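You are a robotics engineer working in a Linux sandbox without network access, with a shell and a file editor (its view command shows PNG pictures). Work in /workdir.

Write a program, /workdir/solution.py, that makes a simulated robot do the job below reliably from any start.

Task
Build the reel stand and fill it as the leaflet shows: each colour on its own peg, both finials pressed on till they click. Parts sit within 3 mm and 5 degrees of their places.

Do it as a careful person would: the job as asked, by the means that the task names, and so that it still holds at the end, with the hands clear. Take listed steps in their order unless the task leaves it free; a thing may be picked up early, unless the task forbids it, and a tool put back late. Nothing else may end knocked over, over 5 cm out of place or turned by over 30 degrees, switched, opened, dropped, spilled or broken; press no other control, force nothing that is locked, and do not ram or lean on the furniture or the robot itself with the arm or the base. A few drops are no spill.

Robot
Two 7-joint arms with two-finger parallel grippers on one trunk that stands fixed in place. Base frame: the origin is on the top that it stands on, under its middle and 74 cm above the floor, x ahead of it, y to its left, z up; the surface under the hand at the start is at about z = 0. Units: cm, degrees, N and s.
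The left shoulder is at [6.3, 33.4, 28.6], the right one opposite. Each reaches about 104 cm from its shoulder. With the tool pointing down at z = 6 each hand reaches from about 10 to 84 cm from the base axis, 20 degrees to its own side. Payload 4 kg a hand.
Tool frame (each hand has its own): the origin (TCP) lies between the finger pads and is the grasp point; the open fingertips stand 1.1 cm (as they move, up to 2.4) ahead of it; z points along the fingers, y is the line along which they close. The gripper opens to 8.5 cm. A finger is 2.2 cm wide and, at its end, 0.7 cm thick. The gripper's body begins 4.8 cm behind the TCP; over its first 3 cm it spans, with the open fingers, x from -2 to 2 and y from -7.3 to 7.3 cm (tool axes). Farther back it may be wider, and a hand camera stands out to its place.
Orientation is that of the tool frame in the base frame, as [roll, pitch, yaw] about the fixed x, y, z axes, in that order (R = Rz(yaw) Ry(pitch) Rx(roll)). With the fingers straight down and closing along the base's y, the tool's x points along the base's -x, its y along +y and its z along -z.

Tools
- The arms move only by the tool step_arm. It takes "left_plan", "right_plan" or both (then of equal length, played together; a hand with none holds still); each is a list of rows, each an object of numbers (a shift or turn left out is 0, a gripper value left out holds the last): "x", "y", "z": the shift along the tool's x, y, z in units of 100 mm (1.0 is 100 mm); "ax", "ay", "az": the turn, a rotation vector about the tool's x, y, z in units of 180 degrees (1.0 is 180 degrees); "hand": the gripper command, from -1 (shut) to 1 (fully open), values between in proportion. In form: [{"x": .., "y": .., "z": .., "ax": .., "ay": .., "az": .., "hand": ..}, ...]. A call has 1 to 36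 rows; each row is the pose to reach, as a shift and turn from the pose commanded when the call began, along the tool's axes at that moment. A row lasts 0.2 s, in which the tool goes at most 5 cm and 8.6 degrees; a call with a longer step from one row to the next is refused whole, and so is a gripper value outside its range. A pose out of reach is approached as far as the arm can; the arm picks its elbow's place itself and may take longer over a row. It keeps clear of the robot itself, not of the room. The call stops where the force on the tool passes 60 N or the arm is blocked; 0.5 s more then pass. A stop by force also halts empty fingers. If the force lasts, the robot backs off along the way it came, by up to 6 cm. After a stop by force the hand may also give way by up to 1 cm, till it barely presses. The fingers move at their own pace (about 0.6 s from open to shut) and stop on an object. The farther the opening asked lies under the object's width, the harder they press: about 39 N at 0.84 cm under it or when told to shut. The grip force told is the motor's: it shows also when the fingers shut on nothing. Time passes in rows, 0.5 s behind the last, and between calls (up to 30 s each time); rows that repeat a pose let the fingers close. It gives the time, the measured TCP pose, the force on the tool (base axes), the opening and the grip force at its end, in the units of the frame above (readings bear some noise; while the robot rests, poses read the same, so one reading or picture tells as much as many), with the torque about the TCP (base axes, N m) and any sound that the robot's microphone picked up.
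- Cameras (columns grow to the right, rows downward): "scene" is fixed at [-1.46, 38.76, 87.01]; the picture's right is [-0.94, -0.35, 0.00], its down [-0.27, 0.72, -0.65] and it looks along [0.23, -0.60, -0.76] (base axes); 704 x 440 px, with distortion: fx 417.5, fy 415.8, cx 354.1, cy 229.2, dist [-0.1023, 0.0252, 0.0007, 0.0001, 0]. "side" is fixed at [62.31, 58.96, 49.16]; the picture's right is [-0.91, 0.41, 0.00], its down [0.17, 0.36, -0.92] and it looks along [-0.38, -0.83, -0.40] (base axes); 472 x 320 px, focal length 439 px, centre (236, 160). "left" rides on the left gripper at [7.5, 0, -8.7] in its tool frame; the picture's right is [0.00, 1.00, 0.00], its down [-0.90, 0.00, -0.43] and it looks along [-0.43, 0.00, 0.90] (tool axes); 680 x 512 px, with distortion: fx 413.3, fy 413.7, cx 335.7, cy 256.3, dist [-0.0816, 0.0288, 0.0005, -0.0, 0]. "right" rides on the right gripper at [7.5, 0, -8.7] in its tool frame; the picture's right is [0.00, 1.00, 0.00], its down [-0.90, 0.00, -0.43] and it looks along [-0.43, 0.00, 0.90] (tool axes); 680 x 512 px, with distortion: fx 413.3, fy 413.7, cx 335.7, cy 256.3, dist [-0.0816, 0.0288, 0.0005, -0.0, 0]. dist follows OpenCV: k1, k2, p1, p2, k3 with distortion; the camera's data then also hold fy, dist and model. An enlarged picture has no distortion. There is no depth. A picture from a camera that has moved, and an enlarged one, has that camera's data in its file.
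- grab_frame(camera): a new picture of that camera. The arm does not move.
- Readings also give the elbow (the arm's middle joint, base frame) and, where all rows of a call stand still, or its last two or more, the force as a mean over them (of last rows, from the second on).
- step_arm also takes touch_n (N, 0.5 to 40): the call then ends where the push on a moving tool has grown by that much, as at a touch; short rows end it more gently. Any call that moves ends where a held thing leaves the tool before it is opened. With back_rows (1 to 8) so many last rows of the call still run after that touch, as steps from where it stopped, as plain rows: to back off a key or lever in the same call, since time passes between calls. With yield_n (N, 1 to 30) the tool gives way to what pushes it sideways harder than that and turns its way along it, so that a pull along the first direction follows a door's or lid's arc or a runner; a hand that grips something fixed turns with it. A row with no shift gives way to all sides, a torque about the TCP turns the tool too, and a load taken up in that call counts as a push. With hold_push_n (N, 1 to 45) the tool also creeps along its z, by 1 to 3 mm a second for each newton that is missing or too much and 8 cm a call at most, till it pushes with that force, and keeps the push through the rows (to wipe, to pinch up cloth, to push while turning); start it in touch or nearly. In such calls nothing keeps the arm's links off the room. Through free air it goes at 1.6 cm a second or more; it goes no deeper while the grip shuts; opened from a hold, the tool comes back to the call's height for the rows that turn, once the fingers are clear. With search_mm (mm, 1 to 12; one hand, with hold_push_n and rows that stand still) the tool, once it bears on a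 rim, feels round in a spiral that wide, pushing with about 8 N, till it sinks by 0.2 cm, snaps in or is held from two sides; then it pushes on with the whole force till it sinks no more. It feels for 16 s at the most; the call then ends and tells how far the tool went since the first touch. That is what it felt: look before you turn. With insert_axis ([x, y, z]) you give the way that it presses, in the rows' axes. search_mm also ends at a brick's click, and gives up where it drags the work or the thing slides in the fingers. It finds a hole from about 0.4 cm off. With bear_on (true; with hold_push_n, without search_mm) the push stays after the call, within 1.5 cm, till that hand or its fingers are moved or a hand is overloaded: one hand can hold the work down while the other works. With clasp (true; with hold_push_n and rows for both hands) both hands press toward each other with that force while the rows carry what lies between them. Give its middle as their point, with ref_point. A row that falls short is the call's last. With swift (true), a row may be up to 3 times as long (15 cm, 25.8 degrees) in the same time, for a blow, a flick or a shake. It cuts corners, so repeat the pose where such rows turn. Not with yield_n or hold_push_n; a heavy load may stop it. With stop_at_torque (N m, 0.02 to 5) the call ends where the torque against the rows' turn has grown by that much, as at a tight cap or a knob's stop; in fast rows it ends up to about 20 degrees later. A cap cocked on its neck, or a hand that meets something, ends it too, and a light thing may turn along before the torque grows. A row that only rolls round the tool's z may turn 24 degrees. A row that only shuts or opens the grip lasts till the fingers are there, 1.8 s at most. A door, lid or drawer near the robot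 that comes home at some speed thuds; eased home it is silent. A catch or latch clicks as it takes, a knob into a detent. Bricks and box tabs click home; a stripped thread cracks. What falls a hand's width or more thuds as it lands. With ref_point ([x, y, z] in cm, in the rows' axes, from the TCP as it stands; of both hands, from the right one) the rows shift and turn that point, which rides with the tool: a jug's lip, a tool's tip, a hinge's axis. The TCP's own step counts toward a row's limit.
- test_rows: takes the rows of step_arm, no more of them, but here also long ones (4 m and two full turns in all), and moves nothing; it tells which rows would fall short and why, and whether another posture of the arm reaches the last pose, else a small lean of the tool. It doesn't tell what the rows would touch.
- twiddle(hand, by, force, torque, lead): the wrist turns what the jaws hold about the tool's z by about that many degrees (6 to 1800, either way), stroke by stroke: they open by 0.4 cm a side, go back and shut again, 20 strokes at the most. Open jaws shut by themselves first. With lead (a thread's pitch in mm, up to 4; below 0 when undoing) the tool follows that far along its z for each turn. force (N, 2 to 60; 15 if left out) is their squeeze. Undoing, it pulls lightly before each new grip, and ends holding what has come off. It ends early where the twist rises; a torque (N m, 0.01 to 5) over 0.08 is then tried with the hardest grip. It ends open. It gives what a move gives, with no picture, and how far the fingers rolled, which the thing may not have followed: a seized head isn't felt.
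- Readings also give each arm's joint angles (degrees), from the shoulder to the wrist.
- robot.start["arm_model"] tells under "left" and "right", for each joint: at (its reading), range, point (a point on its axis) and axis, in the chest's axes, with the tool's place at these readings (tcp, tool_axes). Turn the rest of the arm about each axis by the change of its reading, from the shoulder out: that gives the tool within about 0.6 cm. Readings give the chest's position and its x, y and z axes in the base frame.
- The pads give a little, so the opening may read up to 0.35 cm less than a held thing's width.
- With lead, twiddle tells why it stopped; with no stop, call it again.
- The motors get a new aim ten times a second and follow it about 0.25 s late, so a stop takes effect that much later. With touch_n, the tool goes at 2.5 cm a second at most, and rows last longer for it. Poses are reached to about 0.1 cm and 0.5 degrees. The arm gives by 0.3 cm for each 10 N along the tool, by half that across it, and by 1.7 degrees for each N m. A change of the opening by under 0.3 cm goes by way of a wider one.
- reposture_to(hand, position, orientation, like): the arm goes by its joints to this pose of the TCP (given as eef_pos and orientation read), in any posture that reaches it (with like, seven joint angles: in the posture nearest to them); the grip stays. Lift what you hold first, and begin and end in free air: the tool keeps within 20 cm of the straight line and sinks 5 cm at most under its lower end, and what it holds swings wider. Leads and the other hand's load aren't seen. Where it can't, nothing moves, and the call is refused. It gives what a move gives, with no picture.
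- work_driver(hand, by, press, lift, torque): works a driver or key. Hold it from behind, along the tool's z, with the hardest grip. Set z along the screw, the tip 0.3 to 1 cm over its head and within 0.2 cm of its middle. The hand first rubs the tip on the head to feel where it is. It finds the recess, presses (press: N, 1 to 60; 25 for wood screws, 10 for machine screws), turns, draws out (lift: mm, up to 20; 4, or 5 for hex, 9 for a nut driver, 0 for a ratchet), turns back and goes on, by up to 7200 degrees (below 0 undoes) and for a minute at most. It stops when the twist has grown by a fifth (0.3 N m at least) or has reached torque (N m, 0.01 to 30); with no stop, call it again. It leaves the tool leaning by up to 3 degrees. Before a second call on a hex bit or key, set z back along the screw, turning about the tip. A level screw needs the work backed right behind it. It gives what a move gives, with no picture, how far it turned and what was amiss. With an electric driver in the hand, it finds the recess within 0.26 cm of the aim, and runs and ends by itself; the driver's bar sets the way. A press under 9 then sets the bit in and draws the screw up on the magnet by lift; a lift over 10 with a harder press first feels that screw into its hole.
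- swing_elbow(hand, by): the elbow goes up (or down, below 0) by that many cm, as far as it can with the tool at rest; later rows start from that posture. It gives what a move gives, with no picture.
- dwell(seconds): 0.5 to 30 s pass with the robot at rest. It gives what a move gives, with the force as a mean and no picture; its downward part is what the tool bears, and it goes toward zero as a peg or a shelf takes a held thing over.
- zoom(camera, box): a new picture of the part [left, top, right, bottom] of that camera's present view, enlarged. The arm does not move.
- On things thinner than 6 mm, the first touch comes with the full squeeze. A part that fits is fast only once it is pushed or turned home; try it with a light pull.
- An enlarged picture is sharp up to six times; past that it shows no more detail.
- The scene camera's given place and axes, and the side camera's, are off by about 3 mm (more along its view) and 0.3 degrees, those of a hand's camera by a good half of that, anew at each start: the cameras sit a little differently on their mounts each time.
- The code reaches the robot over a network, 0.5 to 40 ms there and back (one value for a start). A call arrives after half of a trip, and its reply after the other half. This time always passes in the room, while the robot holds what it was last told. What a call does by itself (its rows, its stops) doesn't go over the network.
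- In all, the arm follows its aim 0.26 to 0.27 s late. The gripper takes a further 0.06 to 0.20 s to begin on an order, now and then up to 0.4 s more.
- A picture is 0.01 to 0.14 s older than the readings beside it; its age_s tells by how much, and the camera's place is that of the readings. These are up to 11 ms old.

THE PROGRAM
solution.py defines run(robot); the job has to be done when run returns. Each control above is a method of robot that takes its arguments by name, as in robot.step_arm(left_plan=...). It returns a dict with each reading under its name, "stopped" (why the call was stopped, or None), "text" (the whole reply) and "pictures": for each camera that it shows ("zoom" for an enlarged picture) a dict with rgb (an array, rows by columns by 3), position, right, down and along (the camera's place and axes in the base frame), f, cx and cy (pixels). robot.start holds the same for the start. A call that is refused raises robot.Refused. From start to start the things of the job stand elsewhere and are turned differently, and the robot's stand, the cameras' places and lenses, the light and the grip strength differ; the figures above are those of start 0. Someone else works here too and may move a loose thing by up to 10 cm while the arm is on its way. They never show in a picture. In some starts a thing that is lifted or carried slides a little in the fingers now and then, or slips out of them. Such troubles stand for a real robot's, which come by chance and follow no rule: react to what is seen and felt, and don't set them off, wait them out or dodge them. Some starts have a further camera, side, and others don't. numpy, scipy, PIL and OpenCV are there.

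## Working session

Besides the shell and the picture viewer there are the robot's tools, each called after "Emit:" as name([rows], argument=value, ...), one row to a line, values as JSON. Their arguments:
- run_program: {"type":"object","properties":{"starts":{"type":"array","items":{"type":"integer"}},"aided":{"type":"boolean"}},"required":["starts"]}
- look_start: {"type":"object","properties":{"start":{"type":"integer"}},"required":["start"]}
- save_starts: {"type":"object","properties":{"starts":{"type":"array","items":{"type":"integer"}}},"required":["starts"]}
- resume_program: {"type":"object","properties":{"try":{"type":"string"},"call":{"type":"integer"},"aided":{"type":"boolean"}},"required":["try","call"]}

Start 0 reads:
time: 0.0
left_eef_pos: [54.25, -3.32, 34.85]
left_orientation: [180.0, 0.0, -179.9]
left_wrist_force: [0.3, 0.2, 0.0]
left_moment: [-0.01, 0.02, 0.0]
left_grip_width: 8.51
left_grip_force: 0.1
left_joint angles: [34.9, 45.5, -7.2, 30.6, 5.3, 104.0, 141.2]
left_elbow: [30.52, 16.11, 58.11]
right_eef_pos: [17.1, -66.22, 32.22]
right_orientation: [-180.0, 0.0, -180.0]
right_wrist_force: [0.2, 0.5, 0.9]
right_moment: [-0.02, 0.0, -0.04]
right_grip_width: 8.53
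right_grip_force: 0.0
right_joint angles: [-42.9, 6.0, 32.5, 98.2, -3.3, 76.8, -103.9]
right_elbow: [8.68, -36.76, 70.22]
chest position: [-0.01, 0.01, 28.58]
chest axes: [[1.0, 0.0004, 0.0], [-0.0004, 1.0, 0.0], [0.0, 0.0, 1.0]]
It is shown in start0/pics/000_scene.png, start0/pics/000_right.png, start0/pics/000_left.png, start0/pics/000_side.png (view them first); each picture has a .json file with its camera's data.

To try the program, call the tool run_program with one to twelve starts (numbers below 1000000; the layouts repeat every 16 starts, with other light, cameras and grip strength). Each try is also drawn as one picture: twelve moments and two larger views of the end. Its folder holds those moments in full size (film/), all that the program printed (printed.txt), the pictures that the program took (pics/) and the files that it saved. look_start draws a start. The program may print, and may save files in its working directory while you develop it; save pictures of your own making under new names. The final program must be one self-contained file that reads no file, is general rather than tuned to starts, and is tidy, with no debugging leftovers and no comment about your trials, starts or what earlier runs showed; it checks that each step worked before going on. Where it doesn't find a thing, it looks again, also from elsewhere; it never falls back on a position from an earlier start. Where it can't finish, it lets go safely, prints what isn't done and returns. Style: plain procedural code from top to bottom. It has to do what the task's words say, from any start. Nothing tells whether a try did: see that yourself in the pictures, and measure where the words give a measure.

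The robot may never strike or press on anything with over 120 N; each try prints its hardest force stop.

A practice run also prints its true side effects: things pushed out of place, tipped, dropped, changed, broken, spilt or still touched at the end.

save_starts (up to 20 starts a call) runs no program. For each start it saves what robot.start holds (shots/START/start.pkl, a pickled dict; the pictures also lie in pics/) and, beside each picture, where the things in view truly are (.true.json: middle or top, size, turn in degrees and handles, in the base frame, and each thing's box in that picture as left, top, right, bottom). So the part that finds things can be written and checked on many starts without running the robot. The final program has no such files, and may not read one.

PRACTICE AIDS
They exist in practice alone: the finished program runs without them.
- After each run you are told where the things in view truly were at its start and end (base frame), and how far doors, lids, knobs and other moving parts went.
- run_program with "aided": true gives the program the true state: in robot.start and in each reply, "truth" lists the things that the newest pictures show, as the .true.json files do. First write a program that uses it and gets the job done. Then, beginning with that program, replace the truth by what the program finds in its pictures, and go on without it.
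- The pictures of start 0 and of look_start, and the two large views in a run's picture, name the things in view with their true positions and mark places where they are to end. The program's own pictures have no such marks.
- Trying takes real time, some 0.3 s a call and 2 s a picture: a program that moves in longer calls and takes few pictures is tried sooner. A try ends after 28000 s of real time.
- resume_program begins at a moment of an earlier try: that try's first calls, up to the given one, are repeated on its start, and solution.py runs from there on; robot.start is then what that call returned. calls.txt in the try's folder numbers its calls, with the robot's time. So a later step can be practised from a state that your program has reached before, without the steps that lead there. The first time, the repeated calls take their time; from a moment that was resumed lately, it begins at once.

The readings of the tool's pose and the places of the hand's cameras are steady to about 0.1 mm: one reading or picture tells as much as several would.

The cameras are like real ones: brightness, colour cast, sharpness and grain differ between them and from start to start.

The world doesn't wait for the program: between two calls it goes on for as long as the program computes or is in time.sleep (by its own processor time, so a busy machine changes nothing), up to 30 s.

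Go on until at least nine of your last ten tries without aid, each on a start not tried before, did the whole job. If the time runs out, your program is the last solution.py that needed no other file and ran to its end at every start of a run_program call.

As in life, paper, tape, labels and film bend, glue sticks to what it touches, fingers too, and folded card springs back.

```bash
cd /workdir; ls -laR . | head -50; cat start0/pics/*.json; nproc; free -g; python3 -c "import cv2, scipy, numpy; print(cv2.__version__, scipy.__version__, numpy.__version__)"; pip list 2>/dev/null
```

```text
.:
total 16
drwxr-xr-x  4 agent agent 4096 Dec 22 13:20 .
drwxr-xr-x 22 root  root  4096 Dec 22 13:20 ..
drwxr-xr-x  2 agent agent 4096 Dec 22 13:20 pics
drwxr-xr-x  3 agent agent 4096 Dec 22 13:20 start0

./pics:
total 8
drwxr-xr-x 2 agent agent 4096 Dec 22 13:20 .
drwxr-xr-x 4 agent agent 4096 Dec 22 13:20 ..

./start0:
total 12
drwxr-xr-x 3 agent agent 4096 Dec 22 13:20 .
drwxr-xr-x 4 agent agent 4096 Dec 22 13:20 ..
drwxr-xr-x 2 agent agent 4096 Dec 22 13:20 pics

./start0/pics:
total 1476
drwxr-xr-x 2 agent agent   4096 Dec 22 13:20 .
drwxr-xr-x 3 agent agent   4096 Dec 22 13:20 ..
-rw-r--r-- 1 agent agent    268 Jan  1  1970 000_left.json
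-rw-r--r-- 1 agent agent 402211 Jan  1  1970 000_left.png
-rw-r--r-- 1 agent agent    268 Jan  1  1970 000_right.json
-rw-r--r-- 1 agent agent 416556 Jan  1  1970 000_right.png
-rw-r--r-- 1 agent agent    271 Jan  1  1970 000_scene.json
-rw-r--r-- 1 agent agent 412676 Jan  1  1970 000_scene.png
-rw-r--r-- 1 agent agent    194 Jan  1  1970 000_side.json
-rw-r--r-- 1 agent agent 248730 Jan  1  1970 000_side.png
{"position": [46.72, -3.27, 43.58], "right": [-0.0017, 1.0, -0.0016], "down": [0.9023, 0.0022, 0.431], "along": [0.431, -0.0007, -0.9023], "f": 413.3, "cx": 335.7, "cy": 256.3, "fy": 413.7, "dist": [-0.0816, 0.0288, 0.0005, -0.0, 0], "model": "radial", "age_s": 0.025}{"position": [9.67, -66.21, 41.05], "right": [-0.0012, 1.0, -0.0009], "down": [0.9023, 0.0014, 0.431], "along": [0.431, -0.0003, -0.9023], "f": 413.3, "cx": 335.7, "cy": 256.3, "fy": 413.7, "dist": [-0.0816, 0.0288, 0.0005, -0.0, 0], "model": "radial", "age_s": 0.025}{"position": [-1.46, 38.76, 87.01], "right": [-0.9367, -0.35, 0.0], "down": [-0.2674, 0.7155, -0.6454], "along": [0.2259, -0.6046, -0.7638], "f": 417.5, "cx": 354.1, "cy": 229.2, "fy": 415.8, "dist": [-0.1023, 0.0252, 0.0007, 0.0001, 0], "model": "radial", "age_s": 0.03}{"position": [62.31, 58.96, 49.16], "right": [-0.9098, 0.415, 0.0], "down": [0.1656, 0.3631, -0.9169], "along": [-0.3805, -0.8342, -0.3991], "f": 439.2, "cx": 236.0, "cy": 160.0, "age_s": 0.048}2
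               total        used        free      shared  buff/cache   available
Mem:               3           0           3           0           0           3
Swap:              0           0           0
4.12.0 1.16.1 2.3.5
```

View /workdir/start0/pics/000_scene.png

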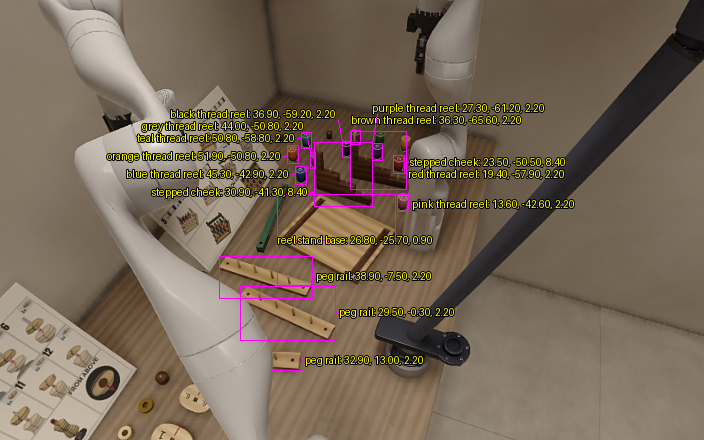

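View /workdir/start0/pics/000_right.png

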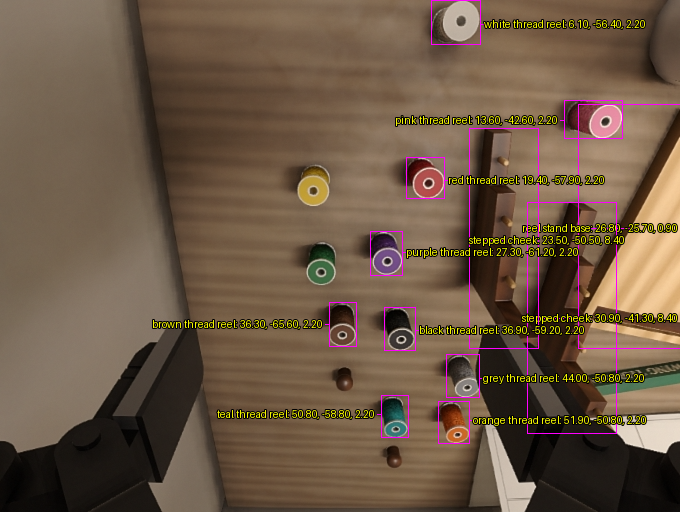

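View /workdir/start0/pics/000_left.png

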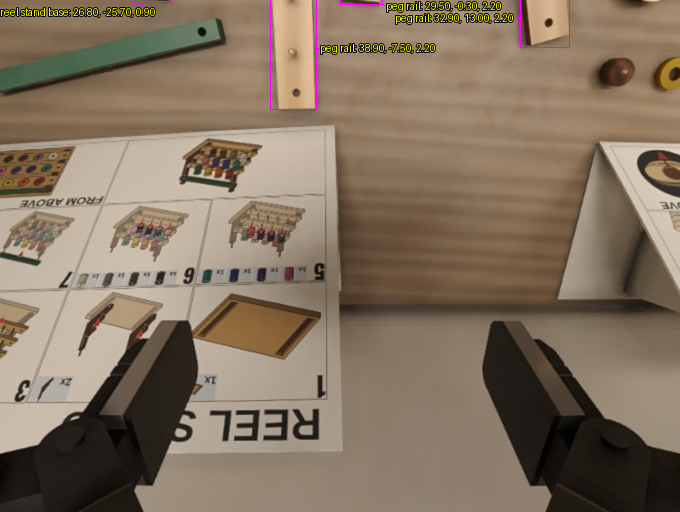

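View /workdir/start0/pics/000_side.png

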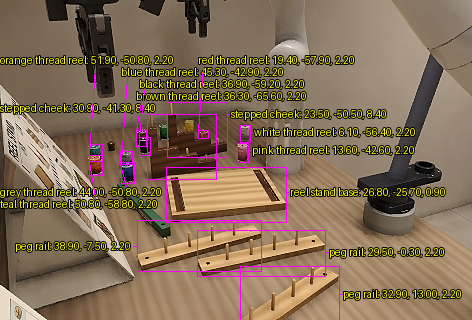

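Emit:
save_starts(starts=[0,1,2,3,4,5,6,7,8,9,10,11,12,13,14,15])

```text
shots/0: start.pkl, pics/000_scene.true.json, pics/000_right.true.json, pics/000_left.true.json, pics/000_side.true.json
shots/1: start.pkl, pics/000_scene.true.json, pics/000_right.true.json, pics/000_left.true.json, pics/000_side.true.json
shots/2: start.pkl, pics/000_scene.true.json, pics/000_right.true.json, pics/000_left.true.json, pics/000_side.true.json
shots/3: start.pkl, pics/000_scene.true.json, pics/000_right.true.json, pics/000_left.true.json, pics/000_side.true.json
shots/4: start.pkl, pics/000_scene.true.json, pics/000_right.true.json, pics/000_left.true.json, pics/000_side.true.json
shots/5: start.pkl, pics/000_scene.true.json, pics/000_right.true.json, pics/000_left.true.json, pics/000_side.true.json
shots/6: start.pkl, pics/000_scene.true.json, pics/000_right.true.json, pics/000_left.true.json, pics/000_side.true.json
shots/7: start.pkl, pics/000_scene.true.json, pics/000_right.true.json, pics/000_left.true.json, pics/000_side.true.json
shots/8: start.pkl, pics/000_scene.true.json, pics/000_right.true.json, pics/000_left.true.json, pics/000_side.true.json
shots/9: start.pkl, pics/000_scene.true.json, pics/000_right.true.json, pics/000_left.true.json, pics/000_side.true.json
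shots/10: start.pkl, pics/000_scene.true.json, pics/000_right.true.json, pics/000_left.true.json, pics/000_side.true.json
shots/11: start.pkl, pics/000_scene.true.json, pics/000_right.true.json, pics/000_left.true.json, pics/000_side.true.json
shots/12: start.pkl, pics/000_scene.true.json, pics/000_right.true.json, pics/000_left.true.json, pics/000_side.true.json
shots/13: start.pkl, pics/000_scene.true.json, pics/000_right.true.json, pics/000_left.true.json, pics/000_side.true.json
shots/14: start.pkl, pics/000_scene.true.json, pics/000_right.true.json, pics/000_left.true.json, pics/000_side.true.json
shots/15: start.pkl, pics/000_scene.true.json, pics/000_right.true.json, pics/000_left.true.json, pics/000_side.true.json
```

```bash
cd /workdir; ls -R shots/0 shots/1; cat shots/0/pics/000_scene.true.json; echo; python3 -c "
import pickle
d=pickle.load(open('shots/0/start.pkl','rb'))
for k,v in d.items():
    if k=='pictures':
        for c,p in v.items():
            print(c,{a:(b.shape if a=='rgb' else b) for a,b in p.items()})
    else: print(k,repr(v))
"
```

```text
shots/0:
pics
start.pkl

shots/0/pics:
000_left.json
000_left.png
000_left.true.json
000_right.json
000_right.png
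000_right.true.json
000_scene.json
000_scene.png
000_scene.true.json
000_side.json
000_side.png
000_side.true.json

shots/1:
pics
start.pkl

shots/1/pics:
000_left.json
000_left.png
000_left.true.json
000_right.json
000_right.png
000_right.true.json
000_scene.json
000_scene.png
000_scene.true.json
000_side.json
000_side.png
000_side.true.json
{"time_s": 0.0, "things": [{"name": "reel stand base", "centre": [26.8, -25.7, 0.9], "size": [25.0, 19.4, 1.8], "yaw": 168.0, "tilt": 0, "foot_top_z": [0.0, 1.8], "box": [277, 194, 395, 285]}, {"name": "stepped cheek", "centre": [30.9, -41.3, 8.4], "size": [1.8, 17.0, 16.8], "yaw": -94.0, "tilt": 0, "foot_top_z": [0.0, 16.8], "box": [314, 142, 372, 206]}, {"name": "stepped cheek", "centre": [23.5, -50.5, 8.4], "size": [1.8, 17.0, 16.8], "yaw": -87.0, "tilt": 0, "foot_top_z": [0.0, 16.8], "box": [350, 131, 406, 189]}, {"name": "peg rail", "centre": [38.9, -7.5, 2.2], "size": [24.0, 3.6, 4.4], "yaw": 1.0, "tilt": 0, "foot_top_z": [0.0, 4.4], "box": [219, 256, 312, 298]}, {"name": "peg rail", "centre": [29.5, -0.3, 2.2], "size": [24.0, 3.6, 4.4], "yaw": -5.0, "tilt": 0, "foot_top_z": [0.0, 4.4], "box": [240, 286, 335, 340]}, {"name": "peg rail", "centre": [32.9, 13.0, 2.2], "size": [24.0, 3.6, 4.4], "yaw": -163.0, "tilt": 0, "foot_top_z": [0.0, 4.4], "box": [271, 351, 301, 370]}, {"name": "white thread reel", "centre": [6.1, -56.4, 2.2], "size": [2.9, 2.8, 4.4], "yaw": 30.0, "tilt": 0, "foot_top_z": [0.0, 4.4]}, {"name": "grey thread reel", "centre": [44.0, -50.8, 2.2], "size": [2.9, 2.8, 4.4], "yaw": 35.0, "tilt": 0, "foot_top_z": [0.0, 4.4], "box": [310, 152, 315, 168]}, {"name": "brown thread reel", "centre": [36.3, -65.6, 2.2], "size": [2.9, 2.8, 4.4], "yaw": -59.0, "tilt": 0, "foot_top_z": [0.0, 4.4], "box": [351, 130, 360, 144]},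 {"name": "black thread reel", "centre": [36.9, -59.2, 2.2], "size": [2.9, 2.8, 4.4], "yaw": -106.0, "tilt": 0, "foot_top_z": [0.0, 4.4], "box": [342, 141, 350, 157]}, {"name": "teal thread reel", "centre": [50.8, -58.8, 2.2], "size": [2.9, 2.8, 4.4], "yaw": -6.0, "tilt": 0, "foot_top_z": [0.0, 4.4], "box": [301, 132, 311, 148]}, {"name": "blue thread reel", "centre": [45.3, -42.9, 2.2], "size": [2.9, 2.8, 4.4], "yaw": 86.0, "tilt": 0, "foot_top_z": [0.0, 4.4], "box": [295, 166, 306, 184]}, {"name": "purple thread reel", "centre": [27.3, -61.2, 2.2], "size": [2.9, 2.8, 4.4], "yaw": 65.0, "tilt": 0, "foot_top_z": [0.0, 4.4], "box": [372, 143, 382, 160]}, {"name": "pink thread reel", "centre": [13.6, -42.6, 2.2], "size": [2.9, 2.8, 4.4], "yaw": -99.0, "tilt": 0, "foot_top_z": [0.0, 4.4], "box": [397, 194, 408, 211]}, {"name": "red thread reel", "centre": [19.4, -57.9, 2.2], "size": [2.9, 2.8, 4.4], "yaw": 148.0, "tilt": 0, "foot_top_z": [0.0, 4.4], "box": [393, 155, 404, 173]}, {"name": "orange thread reel", "centre": [51.9, -50.8, 2.2], "size": [2.9, 2.8, 4.4], "yaw": 90.0, "tilt": 0, "foot_top_z": [0.0, 4.4], "box": [287, 145, 298, 163]}]}
stopped None
text 'time: 0.0\nleft_eef_pos: [54.25, -3.32, 34.85]\nleft_orientation: [180.0, 0.0, -179.9]\nleft_wrist_force: [0.3, 0.2, 0.0]\nleft_moment: [-0.01, 0.02, 0.0]\nleft_grip_width: 8.51\nleft_grip_force: 0.1\nleft_joint angles: [34.9, 45.5, -7.2, 30.6, 5.3, 104.0, 141.2]\nleft_elbow: [30.52, 16.11, 58.11]\nright_eef_pos: [17.1, -66.22, 32.22]\nright_orientation: [-180.0, 0.0, -180.0]\nright_wrist_force: [0.2, 0.5, 0.9]\nright_moment: [-0.02, 0.0, -0.04]\nright_grip_width: 8.53\nright_grip_force: 0.0\nright_joint angles: [-42.9, 6.0, 32.5, 98.2, -3.3, 76.8, -103.9]\nright_elbow: [8.68, -36.76, 70.22]\nchest position: [-0.01,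 0.01, 28.58]\nchest axes: [[1.0, 0.0004, 0.0], [-0.0004, 1.0, 0.0], [0.0, 0.0, 1.0]]'
time 0.0
left_eef_pos [54.25, -3.32, 34.85]
left_orientation [180.0, 0.0, -179.9]
left_wrist_force [0.3, 0.2, 0.0]
left_moment [-0.01, 0.02, 0.0]
left_grip_width 8.51
left_grip_force 0.1
left_joint angles [34.9, 45.5, -7.2, 30.6, 5.3, 104.0, 141.2]
left_elbow [30.52, 16.11, 58.11]
right_eef_pos [17.1, -66.22, 32.22]
right_orientation [-180.0, 0.0, -180.0]
right_wrist_force [0.2, 0.5, 0.9]
right_moment [-0.02, 0.0, -0.04]
right_grip_width 8.53
right_grip_force 0.0
right_joint angles [-42.9, 6.0, 32.5, 98.2, -3.3, 76.8, -103.9]
right_elbow [8.68, -36.76, 70.22]
chest position [-0.01, 0.01, 28.58]
chest axes [[1.0, 0.0004, 0.0], [-0.0004, 1.0, 0.0], [0.0, 0.0, 1.0]]
scene {'position': array([-1.46, 38.76, 87.01]), 'right': array([-0.9367, -0.35  ,  0.    ]), 'down': array([-0.2674,  0.7155, -0.6454]), 'along': array([ 0.2259, -0.6046, -0.7638]), 'f': 417.5, 'cx': 354.1, 'cy': 229.2, 'fy': 415.8, 'dist': array([-1.023e-01,  2.520e-02,  7.000e-04,  1.000e-04,  0.000e+00]), 'model': 'radial', 'age_s': 0.03, 'rgb': (440, 704, 3)}
right {'position': array([  9.67, -66.21,  41.05]), 'right': array([-1.2e-03,  1.0e+00, -9.0e-04]), 'down': array([0.9023, 0.0014, 0.431 ]), 'along': array([ 4.310e-01, -3.000e-04, -9.023e-01]), 'f': 413.3, 'cx': 335.7, 'cy': 256.3, 'fy': 413.7, 'dist': array([-0.0816,  0.0288,  0.0005, -0.    ,  0.    ]), 'model': 'radial', 'age_s': 0.025, 'rgb': (512, 680, 3)}
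left {'position': array([46.72, -3.27, 43.58]), 'right': array([-0.0017,  1.    , -0.0016]), 'down': array([0.9023, 0.0022, 0.431 ]), 'along': array([ 4.310e-01, -7.000e-04, -9.023e-01]), 'f': 413.3, 'cx': 335.7, 'cy': 256.3, 'fy': 413.7, 'dist': array([-0.0816,  0.0288,  0.0005, -0.    ,  0.    ]), 'model': 'radial', 'age_s': 0.025, 'rgb': (512, 680, 3)}
side {'position': array([62.31, 58.96, 49.16]), 'right': array([-0.9098,  0.415 ,  0.    ]), 'down': array([ 0.1656,  0.3631, -0.9169]), 'along': array([-0.3805, -0.8342, -0.3991]), 'f': 439.2, 'cx': 236.0, 'cy': 160.0, 'age_s': 0.048, 'rgb': (320, 472, 3)}
arm_model {'left': {'at': [34.93, 45.52, -7.24, 30.62, 5.3, 104.01, 141.22], 'range': [[-175.0, 175.0], [-126.0, 126.0], [-175.0, 175.0], [2.0, 145.0], [-175.0, 175.0], [-117.0, 117.0], [-175.0, 175.0]], 'point': [[6.0, 33.0, -12.83], [6.31, 33.44, 0.0], [18.98, 25.37, 14.74], [30.88, 16.29, 29.54], [46.25, 3.15, 34.65], [54.26, -3.29, 37.22], [54.25, -3.31, 20.47]], 'axis': [[0.0, 0.0, -1.0], [0.5725, 0.8199, 0.0], [0.585, -0.4085, 0.7006], [0.6403, 0.7628, -0.0899], [0.7569, -0.6068, 0.2425], [0.6256, 0.7802, -0.0003], [0.0001, -0.0005, -1.0]], 'slides': [False, False, False, False, False, False, False], 'tcp': [54.25, -3.32, 6.27], 'tool_axes': [[-1.0, -0.0009, -0.0001], [-0.0009, 1.0, -0.0005], [0.0001, -0.0005, -1.0]]}, 'right': {'at': [-42.92, 5.99, 32.52, 98.15, -3.31, 76.8, -103.93], 'range': [[-175.0, 175.0], [-126.0, 126.0], [-175.0, 175.0], [2.0, 145.0], [-175.0, 175.0], [-117.0, 117.0], [-175.0, 175.0]], 'point': [[6.0, -33.0, -12.83], [5.63, -33.39, 0.0], [6.81, -35.36, 20.93], [9.03, -36.69, 41.81], [14.54, -56.22, 37.02], [17.04, -66.23, 34.61], [17.06, -66.23, 17.86]], 'axis': [[0.0, 0.0, 1.0], [0.681, 0.7323, 0.0], [-0.0764, 0.0711, -0.9945], [0.9658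, 0.2533, -0.0561], [-0.2346, 0.9449, 0.2281], [0.9705, 0.2409, 0.0001], [-0.0001, 0.0002, 1.0]], 'slides': [False, False, False, False, False, False, False], 'tcp': [17.06, -66.23, 3.66], 'tool_axes': [[-1.0, -0.0001, -0.0001], [-0.0001, 1.0, -0.0002], [0.0001, -0.0002, -1.0]]}}
```

```bash
cd /workdir; mkdir -p dev view; cat > dev/mont.py <<'E'
import sys, cv2, numpy as np
def mont(paths, out, cols=2, scale=1.0):
    ims=[cv2.imread(p) if isinstance(p,str) else p for p in paths]
    h=max(i.shape[0] for i in ims); w=max(i.shape[1] for i in ims)
    rows=(len(ims)+cols-1)//cols
    M=np.zeros((rows*h,cols*w,3),np.uint8)
    for k,i in enumerate(ims):
        r,c=divmod(k,cols); M[r*h:r*h+i.shape[0],c*w:c*w+i.shape[1]]=i
        if isinstance(paths[k],str): cv2.putText(M,paths[k][-34:],(c*w+3,r*h+14),0,0.5,(0,255,255),1)
    if scale!=1: M=cv2.resize(M,None,fx=scale,fy=scale,interpolation=cv2.INTER_AREA if scale<1 else cv2.INTER_CUBIC)
    cv2.imwrite(out,M)
if __name__=='__main__':
    mont(sys.argv[4:],sys.argv[1],int(sys.argv[2]),float(sys.argv[3]))
E
python3 dev/mont.py view/a.png 2 1 shots/{0,1,2,3,4,5}/pics/000_scene.png
python3 dev/mont.py view/b.png 2 1 shots/{6,7,8,9,10,11}/pics/000_scene.png
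python3 dev/mont.py view/c.png 2 1 shots/{12,13,14,15}/pics/000_scene.png
python3 - <<'E'
import json,glob,pickle
for s in range(16):
    T={}
    for f in glob.glob(f'shots/{s}/pics/*.true.json'):
        for t in json.load(open(f))['things']:
            T[(t['name'],tuple(t['centre']))]=t
    d=pickle.load(open(f'shots/{s}/start.pkl','rb'))
    print('==',s,list(d['pictures']),d['left_eef_pos'],d['left_orientation'],d['right_eef_pos'],d['right_orientation'],d['pictures']['scene']['position'],d['chest position'])
    for k in sorted(T):
        t=T[k]
        if 'thread' in t['name']: continue
        print('  ',t['name'],t['centre'],t['size'],t['yaw'],t['tilt'],t['foot_top_z'],{a:b for a,b in t.items() if a not in('name','centre','size','yaw','tilt','foot_top_z','box')})
    print('   ',[(k[0].split()[0],k[1][:2]) for k in sorted(T) if 'thread' in k[0]])
E
```

```text
== 0 ['scene', 'right', 'left', 'side'] [54.25, -3.32, 34.85] [180.0, 0.0, -179.9] [17.1, -66.22, 32.22] [-180.0, 0.0, -180.0] [-1.46 38.76 87.01] [-0.01, 0.01, 28.58]
   peg rail [29.5, -0.3, 2.2] [24.0, 3.6, 4.4] -5.0 0 [0.0, 4.4] {}
   peg rail [32.9, 13.0, 2.2] [24.0, 3.6, 4.4] -163.0 0 [0.0, 4.4] {}
   peg rail [38.9, -7.5, 2.2] [24.0, 3.6, 4.4] 1.0 0 [0.0, 4.4] {}
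   reel stand base [26.8, -25.7, 0.9] [25.0, 19.4, 1.8] 168.0 0 [0.0, 1.8] {}
   stepped cheek [23.5, -50.5, 8.4] [1.8, 17.0, 16.8] -87.0 0 [0.0, 16.8] {}
   stepped cheek [30.9, -41.3, 8.4] [1.8, 17.0, 16.8] -94.0 0 [0.0, 16.8] {}
    [('black', (36.9, -59.2)), ('blue', (45.3, -42.9)), ('brown', (36.3, -65.6)), ('grey', (44.0, -50.8)), ('orange', (51.9, -50.8)), ('pink', (13.6, -42.6)), ('purple', (27.3, -61.2)), ('red', (19.4, -57.9)), ('teal', (50.8, -58.8)), ('white', (6.1, -56.4))]
== 1 ['scene', 'right', 'left', 'side'] [37.62, -1.07, 25.1] [180.0, 0.0, 180.0] [17.01, -66.22, 29.19] [-180.0, 0.0, 180.0] [-5.33 38.07 79.21] [0.01, -0.02, 28.6]
   peg rail [16.7, 11.4, 2.2] [24.0, 3.6, 4.4] -5.0 0 [0.0, 4.4] {}
   peg rail [29.9, -9.4, 2.2] [24.0, 3.6, 4.4] 2.0 0 [0.0, 4.4] {}
   peg rail [42.3, 0.7, 2.2] [24.0, 3.6, 4.4] -9.0 0 [0.0, 4.4] {}
   reel stand base [25.7, -27.7, 0.9] [25.0, 19.4, 1.8] 6.0 0 [0.0, 1.8] {}
   stepped cheek [27.5, -48.8, 8.4] [1.8, 17.0, 16.8] -96.0 0 [0.0, 16.8] {}
   stepped cheek [30.9, -42.5, 8.4] [1.8, 17.0, 16.8] -92.0 0 [0.0, 16.8] {}
    [('black', (46.4, -60.9)), ('blue', (17.6, -65.9)), ('brown', (49.4, -71.5)), ('grey', (22.1, -58.0)), ('orange', (30.9, -77.0)), ('pink', (39.1, -60.7)), ('purple', (28.6, -67.0)), ('red', (12.9, -43.6)), ('teal', (1.5, -40.6)), ('white', (27.4, -57.3))]
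== 2 ['scene', 'right', 'left', 'side'] [54.29, 2.83, 34.22] [180.0, 0.0, 180.0] [50.0, -42.44, 31.69] [180.0, 0.1, -179.9] [-13.01  57.01 122.77] [-0.0, -0.01, 28.6]
   peg rail [30.3, 38.1, 2.2] [24.0, 3.6, 4.4] -1.0 0 [0.0, 4.4] {}
   peg rail [31.3, 31.9, 2.2] [24.0, 3.6, 4.4] -3.0 0 [0.0, 4.4] {}
   peg rail [33.1, 25.1, 2.2] [24.0, 3.6, 4.4] -2.0 0 [0.0, 4.4] {}
   reel stand base [30.9, 6.4, 0.9] [25.0, 19.4, 1.8] -81.0 0 [0.0, 1.8] {}
   stepped cheek [24.7, -10.1, 8.4] [1.8, 17.0, 16.8] -88.0 0 [0.0, 16.8] {}
   stepped cheek [31.4, -18.8, 8.4] [1.8, 17.0, 16.8] -91.0 0 [0.0, 16.8] {}
    [('black', (35.5, -46.8)), ('blue', (32.8, -25.8)), ('brown', (6.8, -7.7)), ('grey', (38.9, -38.8)), ('orange', (11.6, -13.1)), ('pink', (20.6, -31.6)), ('purple', (37.4, -12.6)), ('red', (63.3, -20.8)), ('teal', (56.8, -21.7)), ('white', (45.9, -31.3))]
== 3 ['scene', 'right', 'left', 'side'] [37.4, -4.15, 32.42] [180.0, 0.0, -179.9] [40.88, -48.68, 26.75] [-180.0, 0.0, -180.0] [38.98 77.47 68.61] [-0.0, 0.02, 28.59]
   peg rail [28.4, 22.3, 2.2] [24.0, 3.6, 4.4] 12.0 0 [0.0, 4.4] {}
   peg rail [30.2, 36.4, 2.2] [24.0, 3.6, 4.4] -170.0 0 [0.0, 4.4] {}
   peg rail [30.6, 13.7, 2.2] [24.0, 3.6, 4.4] 0.0 0 [0.0, 4.4] {}
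   reel stand base [30.4, -2.6, 0.9] [25.0, 19.4, 1.8] -90.0 0 [0.0, 1.8] {}
   stepped cheek [22.6, -27.6, 8.4] [1.8, 17.0, 16.8] -81.0 0 [0.0, 16.8] {}
   stepped cheek [35.5, -19.7, 8.4] [1.8, 17.0, 16.8] -97.0 0 [0.0, 16.8] {}
    [('black', (57.5, -42.8)), ('blue', (41.0, -27.8)), ('brown', (6.2, -14.9)), ('grey', (35.2, -29.4)), ('orange', (27.3, -48.7)), ('pink', (14.9, -16.4)), ('purple', (16.8, -35.4)), ('red', (23.4, -39.9)), ('teal', (46.2, -54.5)), ('white', (56.9, -28.7))]
== 4 ['scene', 'right', 'left', 'side'] [54.31, -1.04, 28.3] [-180.0, 0.0, -180.0] [20.88, -78.17, 29.49] [180.0, 0.0, 180.0] [-10.72  15.28  96.8 ] [-0.02, -0.01, 28.57]
   peg rail [18.8, 2.1, 2.2] [24.0, 3.6, 4.4] -169.0 0 [0.0, 4.4] {}
   peg rail [35.9, -15.9, 2.2] [24.0, 3.6, 4.4] 3.0 0 [0.0, 4.4] {}
   peg rail [54.1, -9.1, 2.2] [24.0, 3.6, 4.4] -177.0 0 [0.0, 4.4] {}
   reel stand base [24.8, -34.1, 0.9] [25.0, 19.4, 1.8] -79.0 0 [0.0, 1.8] {}
   stepped cheek [28.3, -52.1, 8.4] [1.8, 17.0, 16.8] -95.0 0 [0.0, 16.8] {}
   stepped cheek [28.6, -57.1, 8.4] [1.8, 17.0, 16.8] -90.0 0 [0.0, 16.8] {}
    [('black', (47.8, -58.9)), ('blue', (1.5, -63.9)), ('brown', (41.7, -45.4)), ('grey', (47.1, -74.7)), ('orange', (29.6, -63.5)), ('pink', (42.5, -54.0)), ('purple', (26.1, -73.9)), ('red', (41.2, -64.9)), ('teal', (11.2, -83.4)), ('white', (32.3, -83.2))]
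== 5 ['scene', 'right', 'left', 'side'] [53.82, 7.56, 30.17] [180.0, 0.0, -180.0] [43.64, -45.05, 33.03] [-179.9, 0.1, -180.0] [-106.58  108.2   151.68] [-0.01, 0.0, 28.6]
   peg rail [27.7, 21.6, 2.2] [24.0, 3.6, 4.4] 0.0 0 [0.0, 4.4] {}
   peg rail [30.5, 37.6, 2.2] [24.0, 3.6, 4.4] 3.0 0 [0.0, 4.4] {}
   peg rail [31.5, 29.2, 2.2] [24.0, 3.6, 4.4] 5.0 0 [0.0, 4.4] {}
   reel stand base [29.2, 4.4, 0.9] [25.0, 19.4, 1.8] -94.0 0 [0.0, 1.8] {}
   stepped cheek [28.1, -12.8, 8.4] [1.8, 17.0, 16.8] -86.0 0 [0.0, 16.8] {}
   stepped cheek [28.2, -18.5, 8.4] [1.8, 17.0, 16.8] -91.0 0 [0.0, 16.8] {}
    [('black', (57.0, -31.6)), ('blue', (30.9, -24.1)), ('brown', (23.9, -29.2)), ('grey', (43.2, -12.7)), ('orange', (30.6, -35.0)), ('pink', (11.9, -3.6)), ('purple', (13.7, -26.1)), ('red', (12.2, -12.2)), ('teal', (54.5, -20.2)), ('white', (47.9, -37.2))]
== 6 ['scene', 'right', 'left', 'side'] [45.29, -7.99, 34.97] [-180.0, 0.0, 180.0] [20.97, -78.15, 27.68] [-180.0, 0.0, -180.0] [-3.79  8.85 92.49] [0.0, 0.01, 28.59]
   peg rail [25.3, -10.2, 2.2] [24.0, 3.6, 4.4] 2.0 0 [0.0, 4.4] {}
   peg rail [29.1, 4.6, 2.2] [24.0, 3.6, 4.4] 10.0 0 [0.0, 4.4] {}
   peg rail [36.9, -3.7, 2.2] [24.0, 3.6, 4.4] 4.0 0 [0.0, 4.4] {}
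   reel stand base [26.7, -31.1, 0.9] [25.0, 19.4, 1.8] 92.0 0 [0.0, 1.8] {}
   stepped cheek [28.3, -52.8, 8.4] [1.8, 17.0, 16.8] -100.0 0 [0.0, 16.8] {}
   stepped cheek [32.9, -47.5, 8.4] [1.8, 17.0, 16.8] -90.0 0 [0.0, 16.8] {}
    [('black', (56.9, -61.4)), ('blue', (33.7, -76.3)), ('brown', (48.9, -30.1)), ('grey', (11.9, -64.7)), ('orange', (26.0, -62.7)), ('pink', (40.9, -60.9)), ('purple', (32.6, -59.2)), ('red', (5.1, -65.9)), ('teal', (51.4, -62.0)), ('white', (16.8, -60.1))]
== 7 ['scene', 'right', 'left', 'side'] [37.6, -1.14, 24.95] [-180.0, 0.0, 180.0] [20.85, -78.16, 29.66] [180.0, 0.0, 180.0] [-10.91  12.33  80.93] [-0.02, -0.0, 28.56]
   peg rail [30.9, -8.6, 2.2] [24.0, 3.6, 4.4] 1.0 0 [0.0, 4.4] {}
   peg rail [32.4, -15.2, 2.2] [24.0, 3.6, 4.4] 1.0 0 [0.0, 4.4] {}
   peg rail [49.0, -0.9, 2.2] [24.0, 3.6, 4.4] 170.0 0 [0.0, 4.4] {}
   reel stand base [25.6, -34.3, 0.9] [25.0, 19.4, 1.8] -99.0 0 [0.0, 1.8] {}
   stepped cheek [30.0, -52.0, 8.4] [1.8, 17.0, 16.8] -93.0 0 [0.0, 16.8] {}
   stepped cheek [31.4, -57.3, 8.4] [1.8, 17.0, 16.8] -85.0 0 [0.0, 16.8] {}
    [('black', (45.3, -79.6)), ('blue', (33.8, -84.9)), ('brown', (39.8, -77.6)), ('grey', (26.3, -67.8)), ('orange', (42.4, -71.1)), ('pink', (10.3, -78.8)), ('purple', (26.7, -73.8)), ('red', (38.3, -64.6)), ('teal', (6.8, -48.7)), ('white', (13.2, -61.9))]
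== 8 ['scene', 'right', 'left', 'side'] [53.97, 6.31, 28.49] [180.0, 0.0, -180.0] [49.79, -36.42, 27.53] [-180.0, 0.1, -179.9] [-25.33  63.86  78.9 ] [-0.02, -0.02, 28.58]
   peg rail [29.5, 24.5, 2.2] [24.0, 3.6, 4.4] 1.0 0 [0.0, 4.4] {}
   peg rail [34.8, 31.2, 2.2] [24.0, 3.6, 4.4] -1.0 0 [0.0, 4.4] {}
   peg rail [37.5, 38.0, 2.2] [24.0, 3.6, 4.4] 1.0 0 [0.0, 4.4] {}
   reel stand base [25.0, 8.1, 0.9] [25.0, 19.4, 1.8] -167.0 0 [0.0, 1.8] {}
   stepped cheek [30.5, -16.7, 8.4] [1.8, 17.0, 16.8] -90.0 0 [0.0, 16.8] {}
   stepped cheek [31.1, -10.0, 8.4] [1.8, 17.0, 16.8] -101.0 0 [0.0, 16.8] {}
    [('black', (9.8, -14.9)), ('blue', (15.4, -23.4)), ('brown', (47.1, -25.4)), ('grey', (39.3, -38.9)), ('orange', (31.5, -26.2)), ('pink', (28.8, -37.5)), ('purple', (63.4, -27.4)), ('red', (19.1, -37.2)), ('teal', (18.3, -31.2)), ('white', (41.5, -23.9))]
== 9 ['scene', 'right', 'left', 'side'] [37.49, 3.04, 27.62] [-180.0, 0.0, -179.9] [43.22, -32.97, 30.88] [-180.0, 0.1, -179.9] [58.23 96.2  97.19] [0.01, 0.01, 28.59]
   peg rail [22.7, 20.4, 2.2] [24.0, 3.6, 4.4] 175.0 0 [0.0, 4.4] {}
   peg rail [28.5, 38.1, 2.2] [24.0, 3.6, 4.4] -170.0 0 [0.0, 4.4] {}
   peg rail [31.8, 29.6, 2.2] [24.0, 3.6, 4.4] -4.0 0 [0.0, 4.4] {}
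   reel stand base [28.9, 1.2, 0.9] [25.0, 19.4, 1.8] -3.0 0 [0.0, 1.8] {}
   stepped cheek [29.2, -16.3, 8.4] [1.8, 17.0, 16.8] -93.0 0 [0.0, 16.8] {}
   stepped cheek [32.8, -11.9, 8.4] [1.8, 17.0, 16.8] -87.0 0 [0.0, 16.8] {}
    [('black', (58.6, -19.7)), ('blue', (38.9, -27.5)), ('brown', (35.6, -33.8)), ('grey', (18.6, -31.5)), ('orange', (35.1, -40.1)), ('pink', (52.7, -19.2)), ('purple', (48.0, -12.6)), ('red', (15.9, -41.3)), ('teal', (44.4, -22.8)), ('white', (24.3, -27.1))]
== 10 ['scene', 'right', 'left', 'side'] [41.02, 20.78, 29.61] [-180.0, 0.0, 180.0] [44.5, -11.62, 24.24] [-180.0, 0.0, 180.0] [-10.16 -29.74  91.5 ] [-0.01, -0.01, 28.58]
   peg rail [22.2, 42.7, 2.2] [24.0, 3.6, 4.4] -169.0 0 [0.0, 4.4] {}
   peg rail [36.1, 34.1, 2.2] [24.0, 3.6, 4.4] -2.0 0 [0.0, 4.4] {}
   peg rail [39.2, 56.0, 2.2] [24.0, 3.6, 4.4] 5.0 0 [0.0, 4.4] {}
   reel stand base [34.9, 17.1, 0.9] [25.0, 19.4, 1.8] -85.0 0 [0.0, 1.8] {}
   stepped cheek [26.3, -0.9, 8.4] [1.8, 17.0, 16.8] -104.0 0 [0.0, 16.8] {}
   stepped cheek [27.5, -10.8, 8.4] [1.8, 17.0, 16.8] -115.0 0 [0.0, 16.8] {}
    [('black', (43.0, -16.7)), ('blue', (52.6, -16.7)), ('brown', (38.9, -26.9)), ('grey', (6.5, -12.8)), ('orange', (65.5, -18.7)), ('pink', (6.5, 10.3)), ('purple', (33.8, -25.3)), ('red', (18.9, 10.1)), ('teal', (44.5, -32.5)), ('white', (10.0, -22.3))]
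== 11 ['scene', 'right', 'left', 'side'] [54.32, -2.01, 29.88] [-180.0, 0.0, -180.0] [39.62, -48.58, 34.87] [-180.0, 0.0, 180.0] [-11.41  81.11 100.04] [-0.0, -0.01, 28.58]
   peg rail [27.8, 18.1, 2.2] [24.0, 3.6, 4.4] 6.0 0 [0.0, 4.4] {}
   peg rail [28.0, 25.6, 2.2] [24.0, 3.6, 4.4] 0.0 0 [0.0, 4.4] {}
   peg rail [30.0, 32.3, 2.2] [24.0, 3.6, 4.4] 4.0 0 [0.0, 4.4] {}
   reel stand base [26.1, -0.5, 0.9] [25.0, 19.4, 1.8] -86.0 0 [0.0, 1.8] {}
   stepped cheek [23.1, -18.0, 8.4] [1.8, 17.0, 16.8] -92.0 0 [0.0, 16.8] {}
   stepped cheek [25.5, -21.7, 8.4] [1.8, 17.0, 16.8] -90.0 0 [0.0, 16.8] {}
    [('black', (7.9, -15.6)), ('blue', (1.9, -43.2)), ('brown', (27.2, -50.2)), ('grey', (41.5, -29.0)), ('orange', (10.5, -8.9)), ('pink', (2.7, -18.0)), ('purple', (32.6, -26.8)), ('red', (12.3, -24.6)), ('teal', (26.6, -31.8)), ('white', (41.9, -21.0))]
== 12 ['scene', 'right', 'left', 'side'] [44.97, 9.49, 29.88] [179.9, 0.1, -180.0] [46.92, -41.59, 31.93] [-180.0, 0.0, 180.0] [ 6.04 91.59 51.35] [0.0, 0.01, 28.57]
   peg rail [23.8, 37.4, 2.2] [24.0, 3.6, 4.4] -1.0 0 [0.0, 4.4] {}
   peg rail [24.2, 29.1, 2.2] [24.0, 3.6, 4.4] 2.0 0 [0.0, 4.4] {}
   peg rail [26.4, 45.3, 2.2] [24.0, 3.6, 4.4] 167.0 0 [0.0, 4.4] {}
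   reel stand base [24.9, 10.9, 0.9] [25.0, 19.4, 1.8] -86.0 0 [0.0, 1.8] {}
   stepped cheek [27.2, -6.0, 8.4] [1.8, 17.0, 16.8] -89.0 0 [0.0, 16.8] {}
   stepped cheek [28.0, -11.0, 8.4] [1.8, 17.0, 16.8] -82.0 0 [0.0, 16.8] {}
    [('black', (5.3, 10.9)), ('blue', (44.3, -12.4)), ('brown', (21.7, -36.5)), ('grey', (28.5, -23.0)), ('pink', (34.3, -17.3)), ('purple', (35.8, -32.3)), ('red', (24.9, -17.2)), ('teal', (28.0, -28.1)), ('white', (10.3, -6.0)), ('yellow', (43.4, -25.8))]
== 13 ['scene', 'right', 'left', 'side'] [42.83, 16.8, 27.85] [180.0, 0.0, -180.0] [50.07, -21.2, 30.0] [179.9, 0.1, 180.0] [ -4.54 -42.59  97.13] [0.01, -0.01, 28.58]
   peg rail [25.2, 23.9, 2.2] [24.0, 3.6, 4.4] -3.0 0 [0.0, 4.4] {}
   peg rail [28.7, 42.1, 2.2] [24.0, 3.6, 4.4] -21.0 0 [0.0, 4.4] {}
   peg rail [31.0, 29.9, 2.2] [24.0, 3.6, 4.4] -1.0 0 [0.0, 4.4] {}
   reel stand base [21.3, 6.3, 0.9] [25.0, 19.4, 1.8] -6.0 0 [0.0, 1.8] {}
   stepped cheek [31.0, -15.4, 8.4] [1.8, 17.0, 16.8] -87.0 0 [0.0, 16.8] {}
   stepped cheek [33.7, -9.0, 8.4] [1.8, 17.0, 16.8] -102.0 0 [0.0, 16.8] {}
    [('black', (22.5, -44.9)), ('blue', (24.6, -29.5)), ('brown', (63.1, -21.0)), ('grey', (7.6, -14.4)), ('orange', (17.9, -29.6)), ('pink', (51.8, -36.0)), ('purple', (53.4, -28.8)), ('red', (49.0, -17.0)), ('teal', (41.6, -36.3)), ('white', (33.0, -28.7))]
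== 14 ['scene', 'right', 'left', 'side'] [44.96, 9.69, 29.44] [-180.0, 0.0, 180.0] [45.99, -34.73, 29.32] [180.0, 0.1, -179.9] [-17.61  76.41 122.03] [-0.0, 0.01, 28.59]
   peg rail [27.7, 32.2, 2.2] [24.0, 3.6, 4.4] 0.0 0 [0.0, 4.4] {}
   peg rail [30.9, 44.7, 2.2] [24.0, 3.6, 4.4] -164.0 0 [0.0, 4.4] {}
   peg rail [34.9, 25.3, 2.2] [24.0, 3.6, 4.4] 0.0 0 [0.0, 4.4] {}
   reel stand base [22.8, 6.6, 0.9] [25.0, 19.4, 1.8] -164.0 0 [0.0, 1.8] {}
   stepped cheek [19.3, -11.4, 8.4] [1.8, 17.0, 16.8] -86.0 0 [0.0, 16.8] {}
   stepped cheek [30.5, -16.7, 8.4] [1.8, 17.0, 16.8] -90.0 0 [0.0, 16.8] {}
    [('black', (34.9, -21.2)), ('blue', (47.1, -22.1)), ('brown', (35.5, -10.3)), ('grey', (55.3, -33.2)), ('orange', (42.4, -27.9)), ('pink', (16.9, -45.5)), ('purple', (24.5, -44.4)), ('red', (43.1, -34.3)), ('teal', (46.3, -48.3)), ('white', (26.7, -27.2))]
== 15 ['scene', 'right', 'left', 'side'] [41.31, 20.19, 27.22] [180.0, 0.0, -180.0] [47.81, -25.86, 25.1] [-180.0, 0.0, 180.0] [19.61 87.53 71.52] [-0.0, 0.0, 28.58]
   peg rail [29.6, 52.2, 2.2] [24.0, 3.6, 4.4] 7.0 0 [0.0, 4.4] {}
   peg rail [33.6, 32.9, 2.2] [24.0, 3.6, 4.4] -176.0 0 [0.0, 4.4] {}
   peg rail [38.3, 40.9, 2.2] [24.0, 3.6, 4.4] -4.0 0 [0.0, 4.4] {}
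   reel stand base [23.9, 14.8, 0.9] [25.0, 19.4, 1.8] 168.0 0 [0.0, 1.8] {}
   stepped cheek [23.5, -5.9, 8.4] [1.8, 17.0, 16.8] -87.0 0 [0.0, 16.8] {}
   stepped cheek [28.9, -1.1, 8.4] [1.8, 17.0, 16.8] -87.0 0 [0.0, 16.8] {}
    [('black', (50.2, -2.7)), ('blue', (10.7, -5.9)), ('brown', (33.5, -33.3)), ('grey', (26.7, -26.4)), ('orange', (43.6, -31.1)), ('pink', (37.0, -18.5)), ('purple', (35.6, -8.6)), ('red', (63.0, -12.1)), ('teal', (49.3, 7.1)), ('white', (20.4, -18.4))]
```

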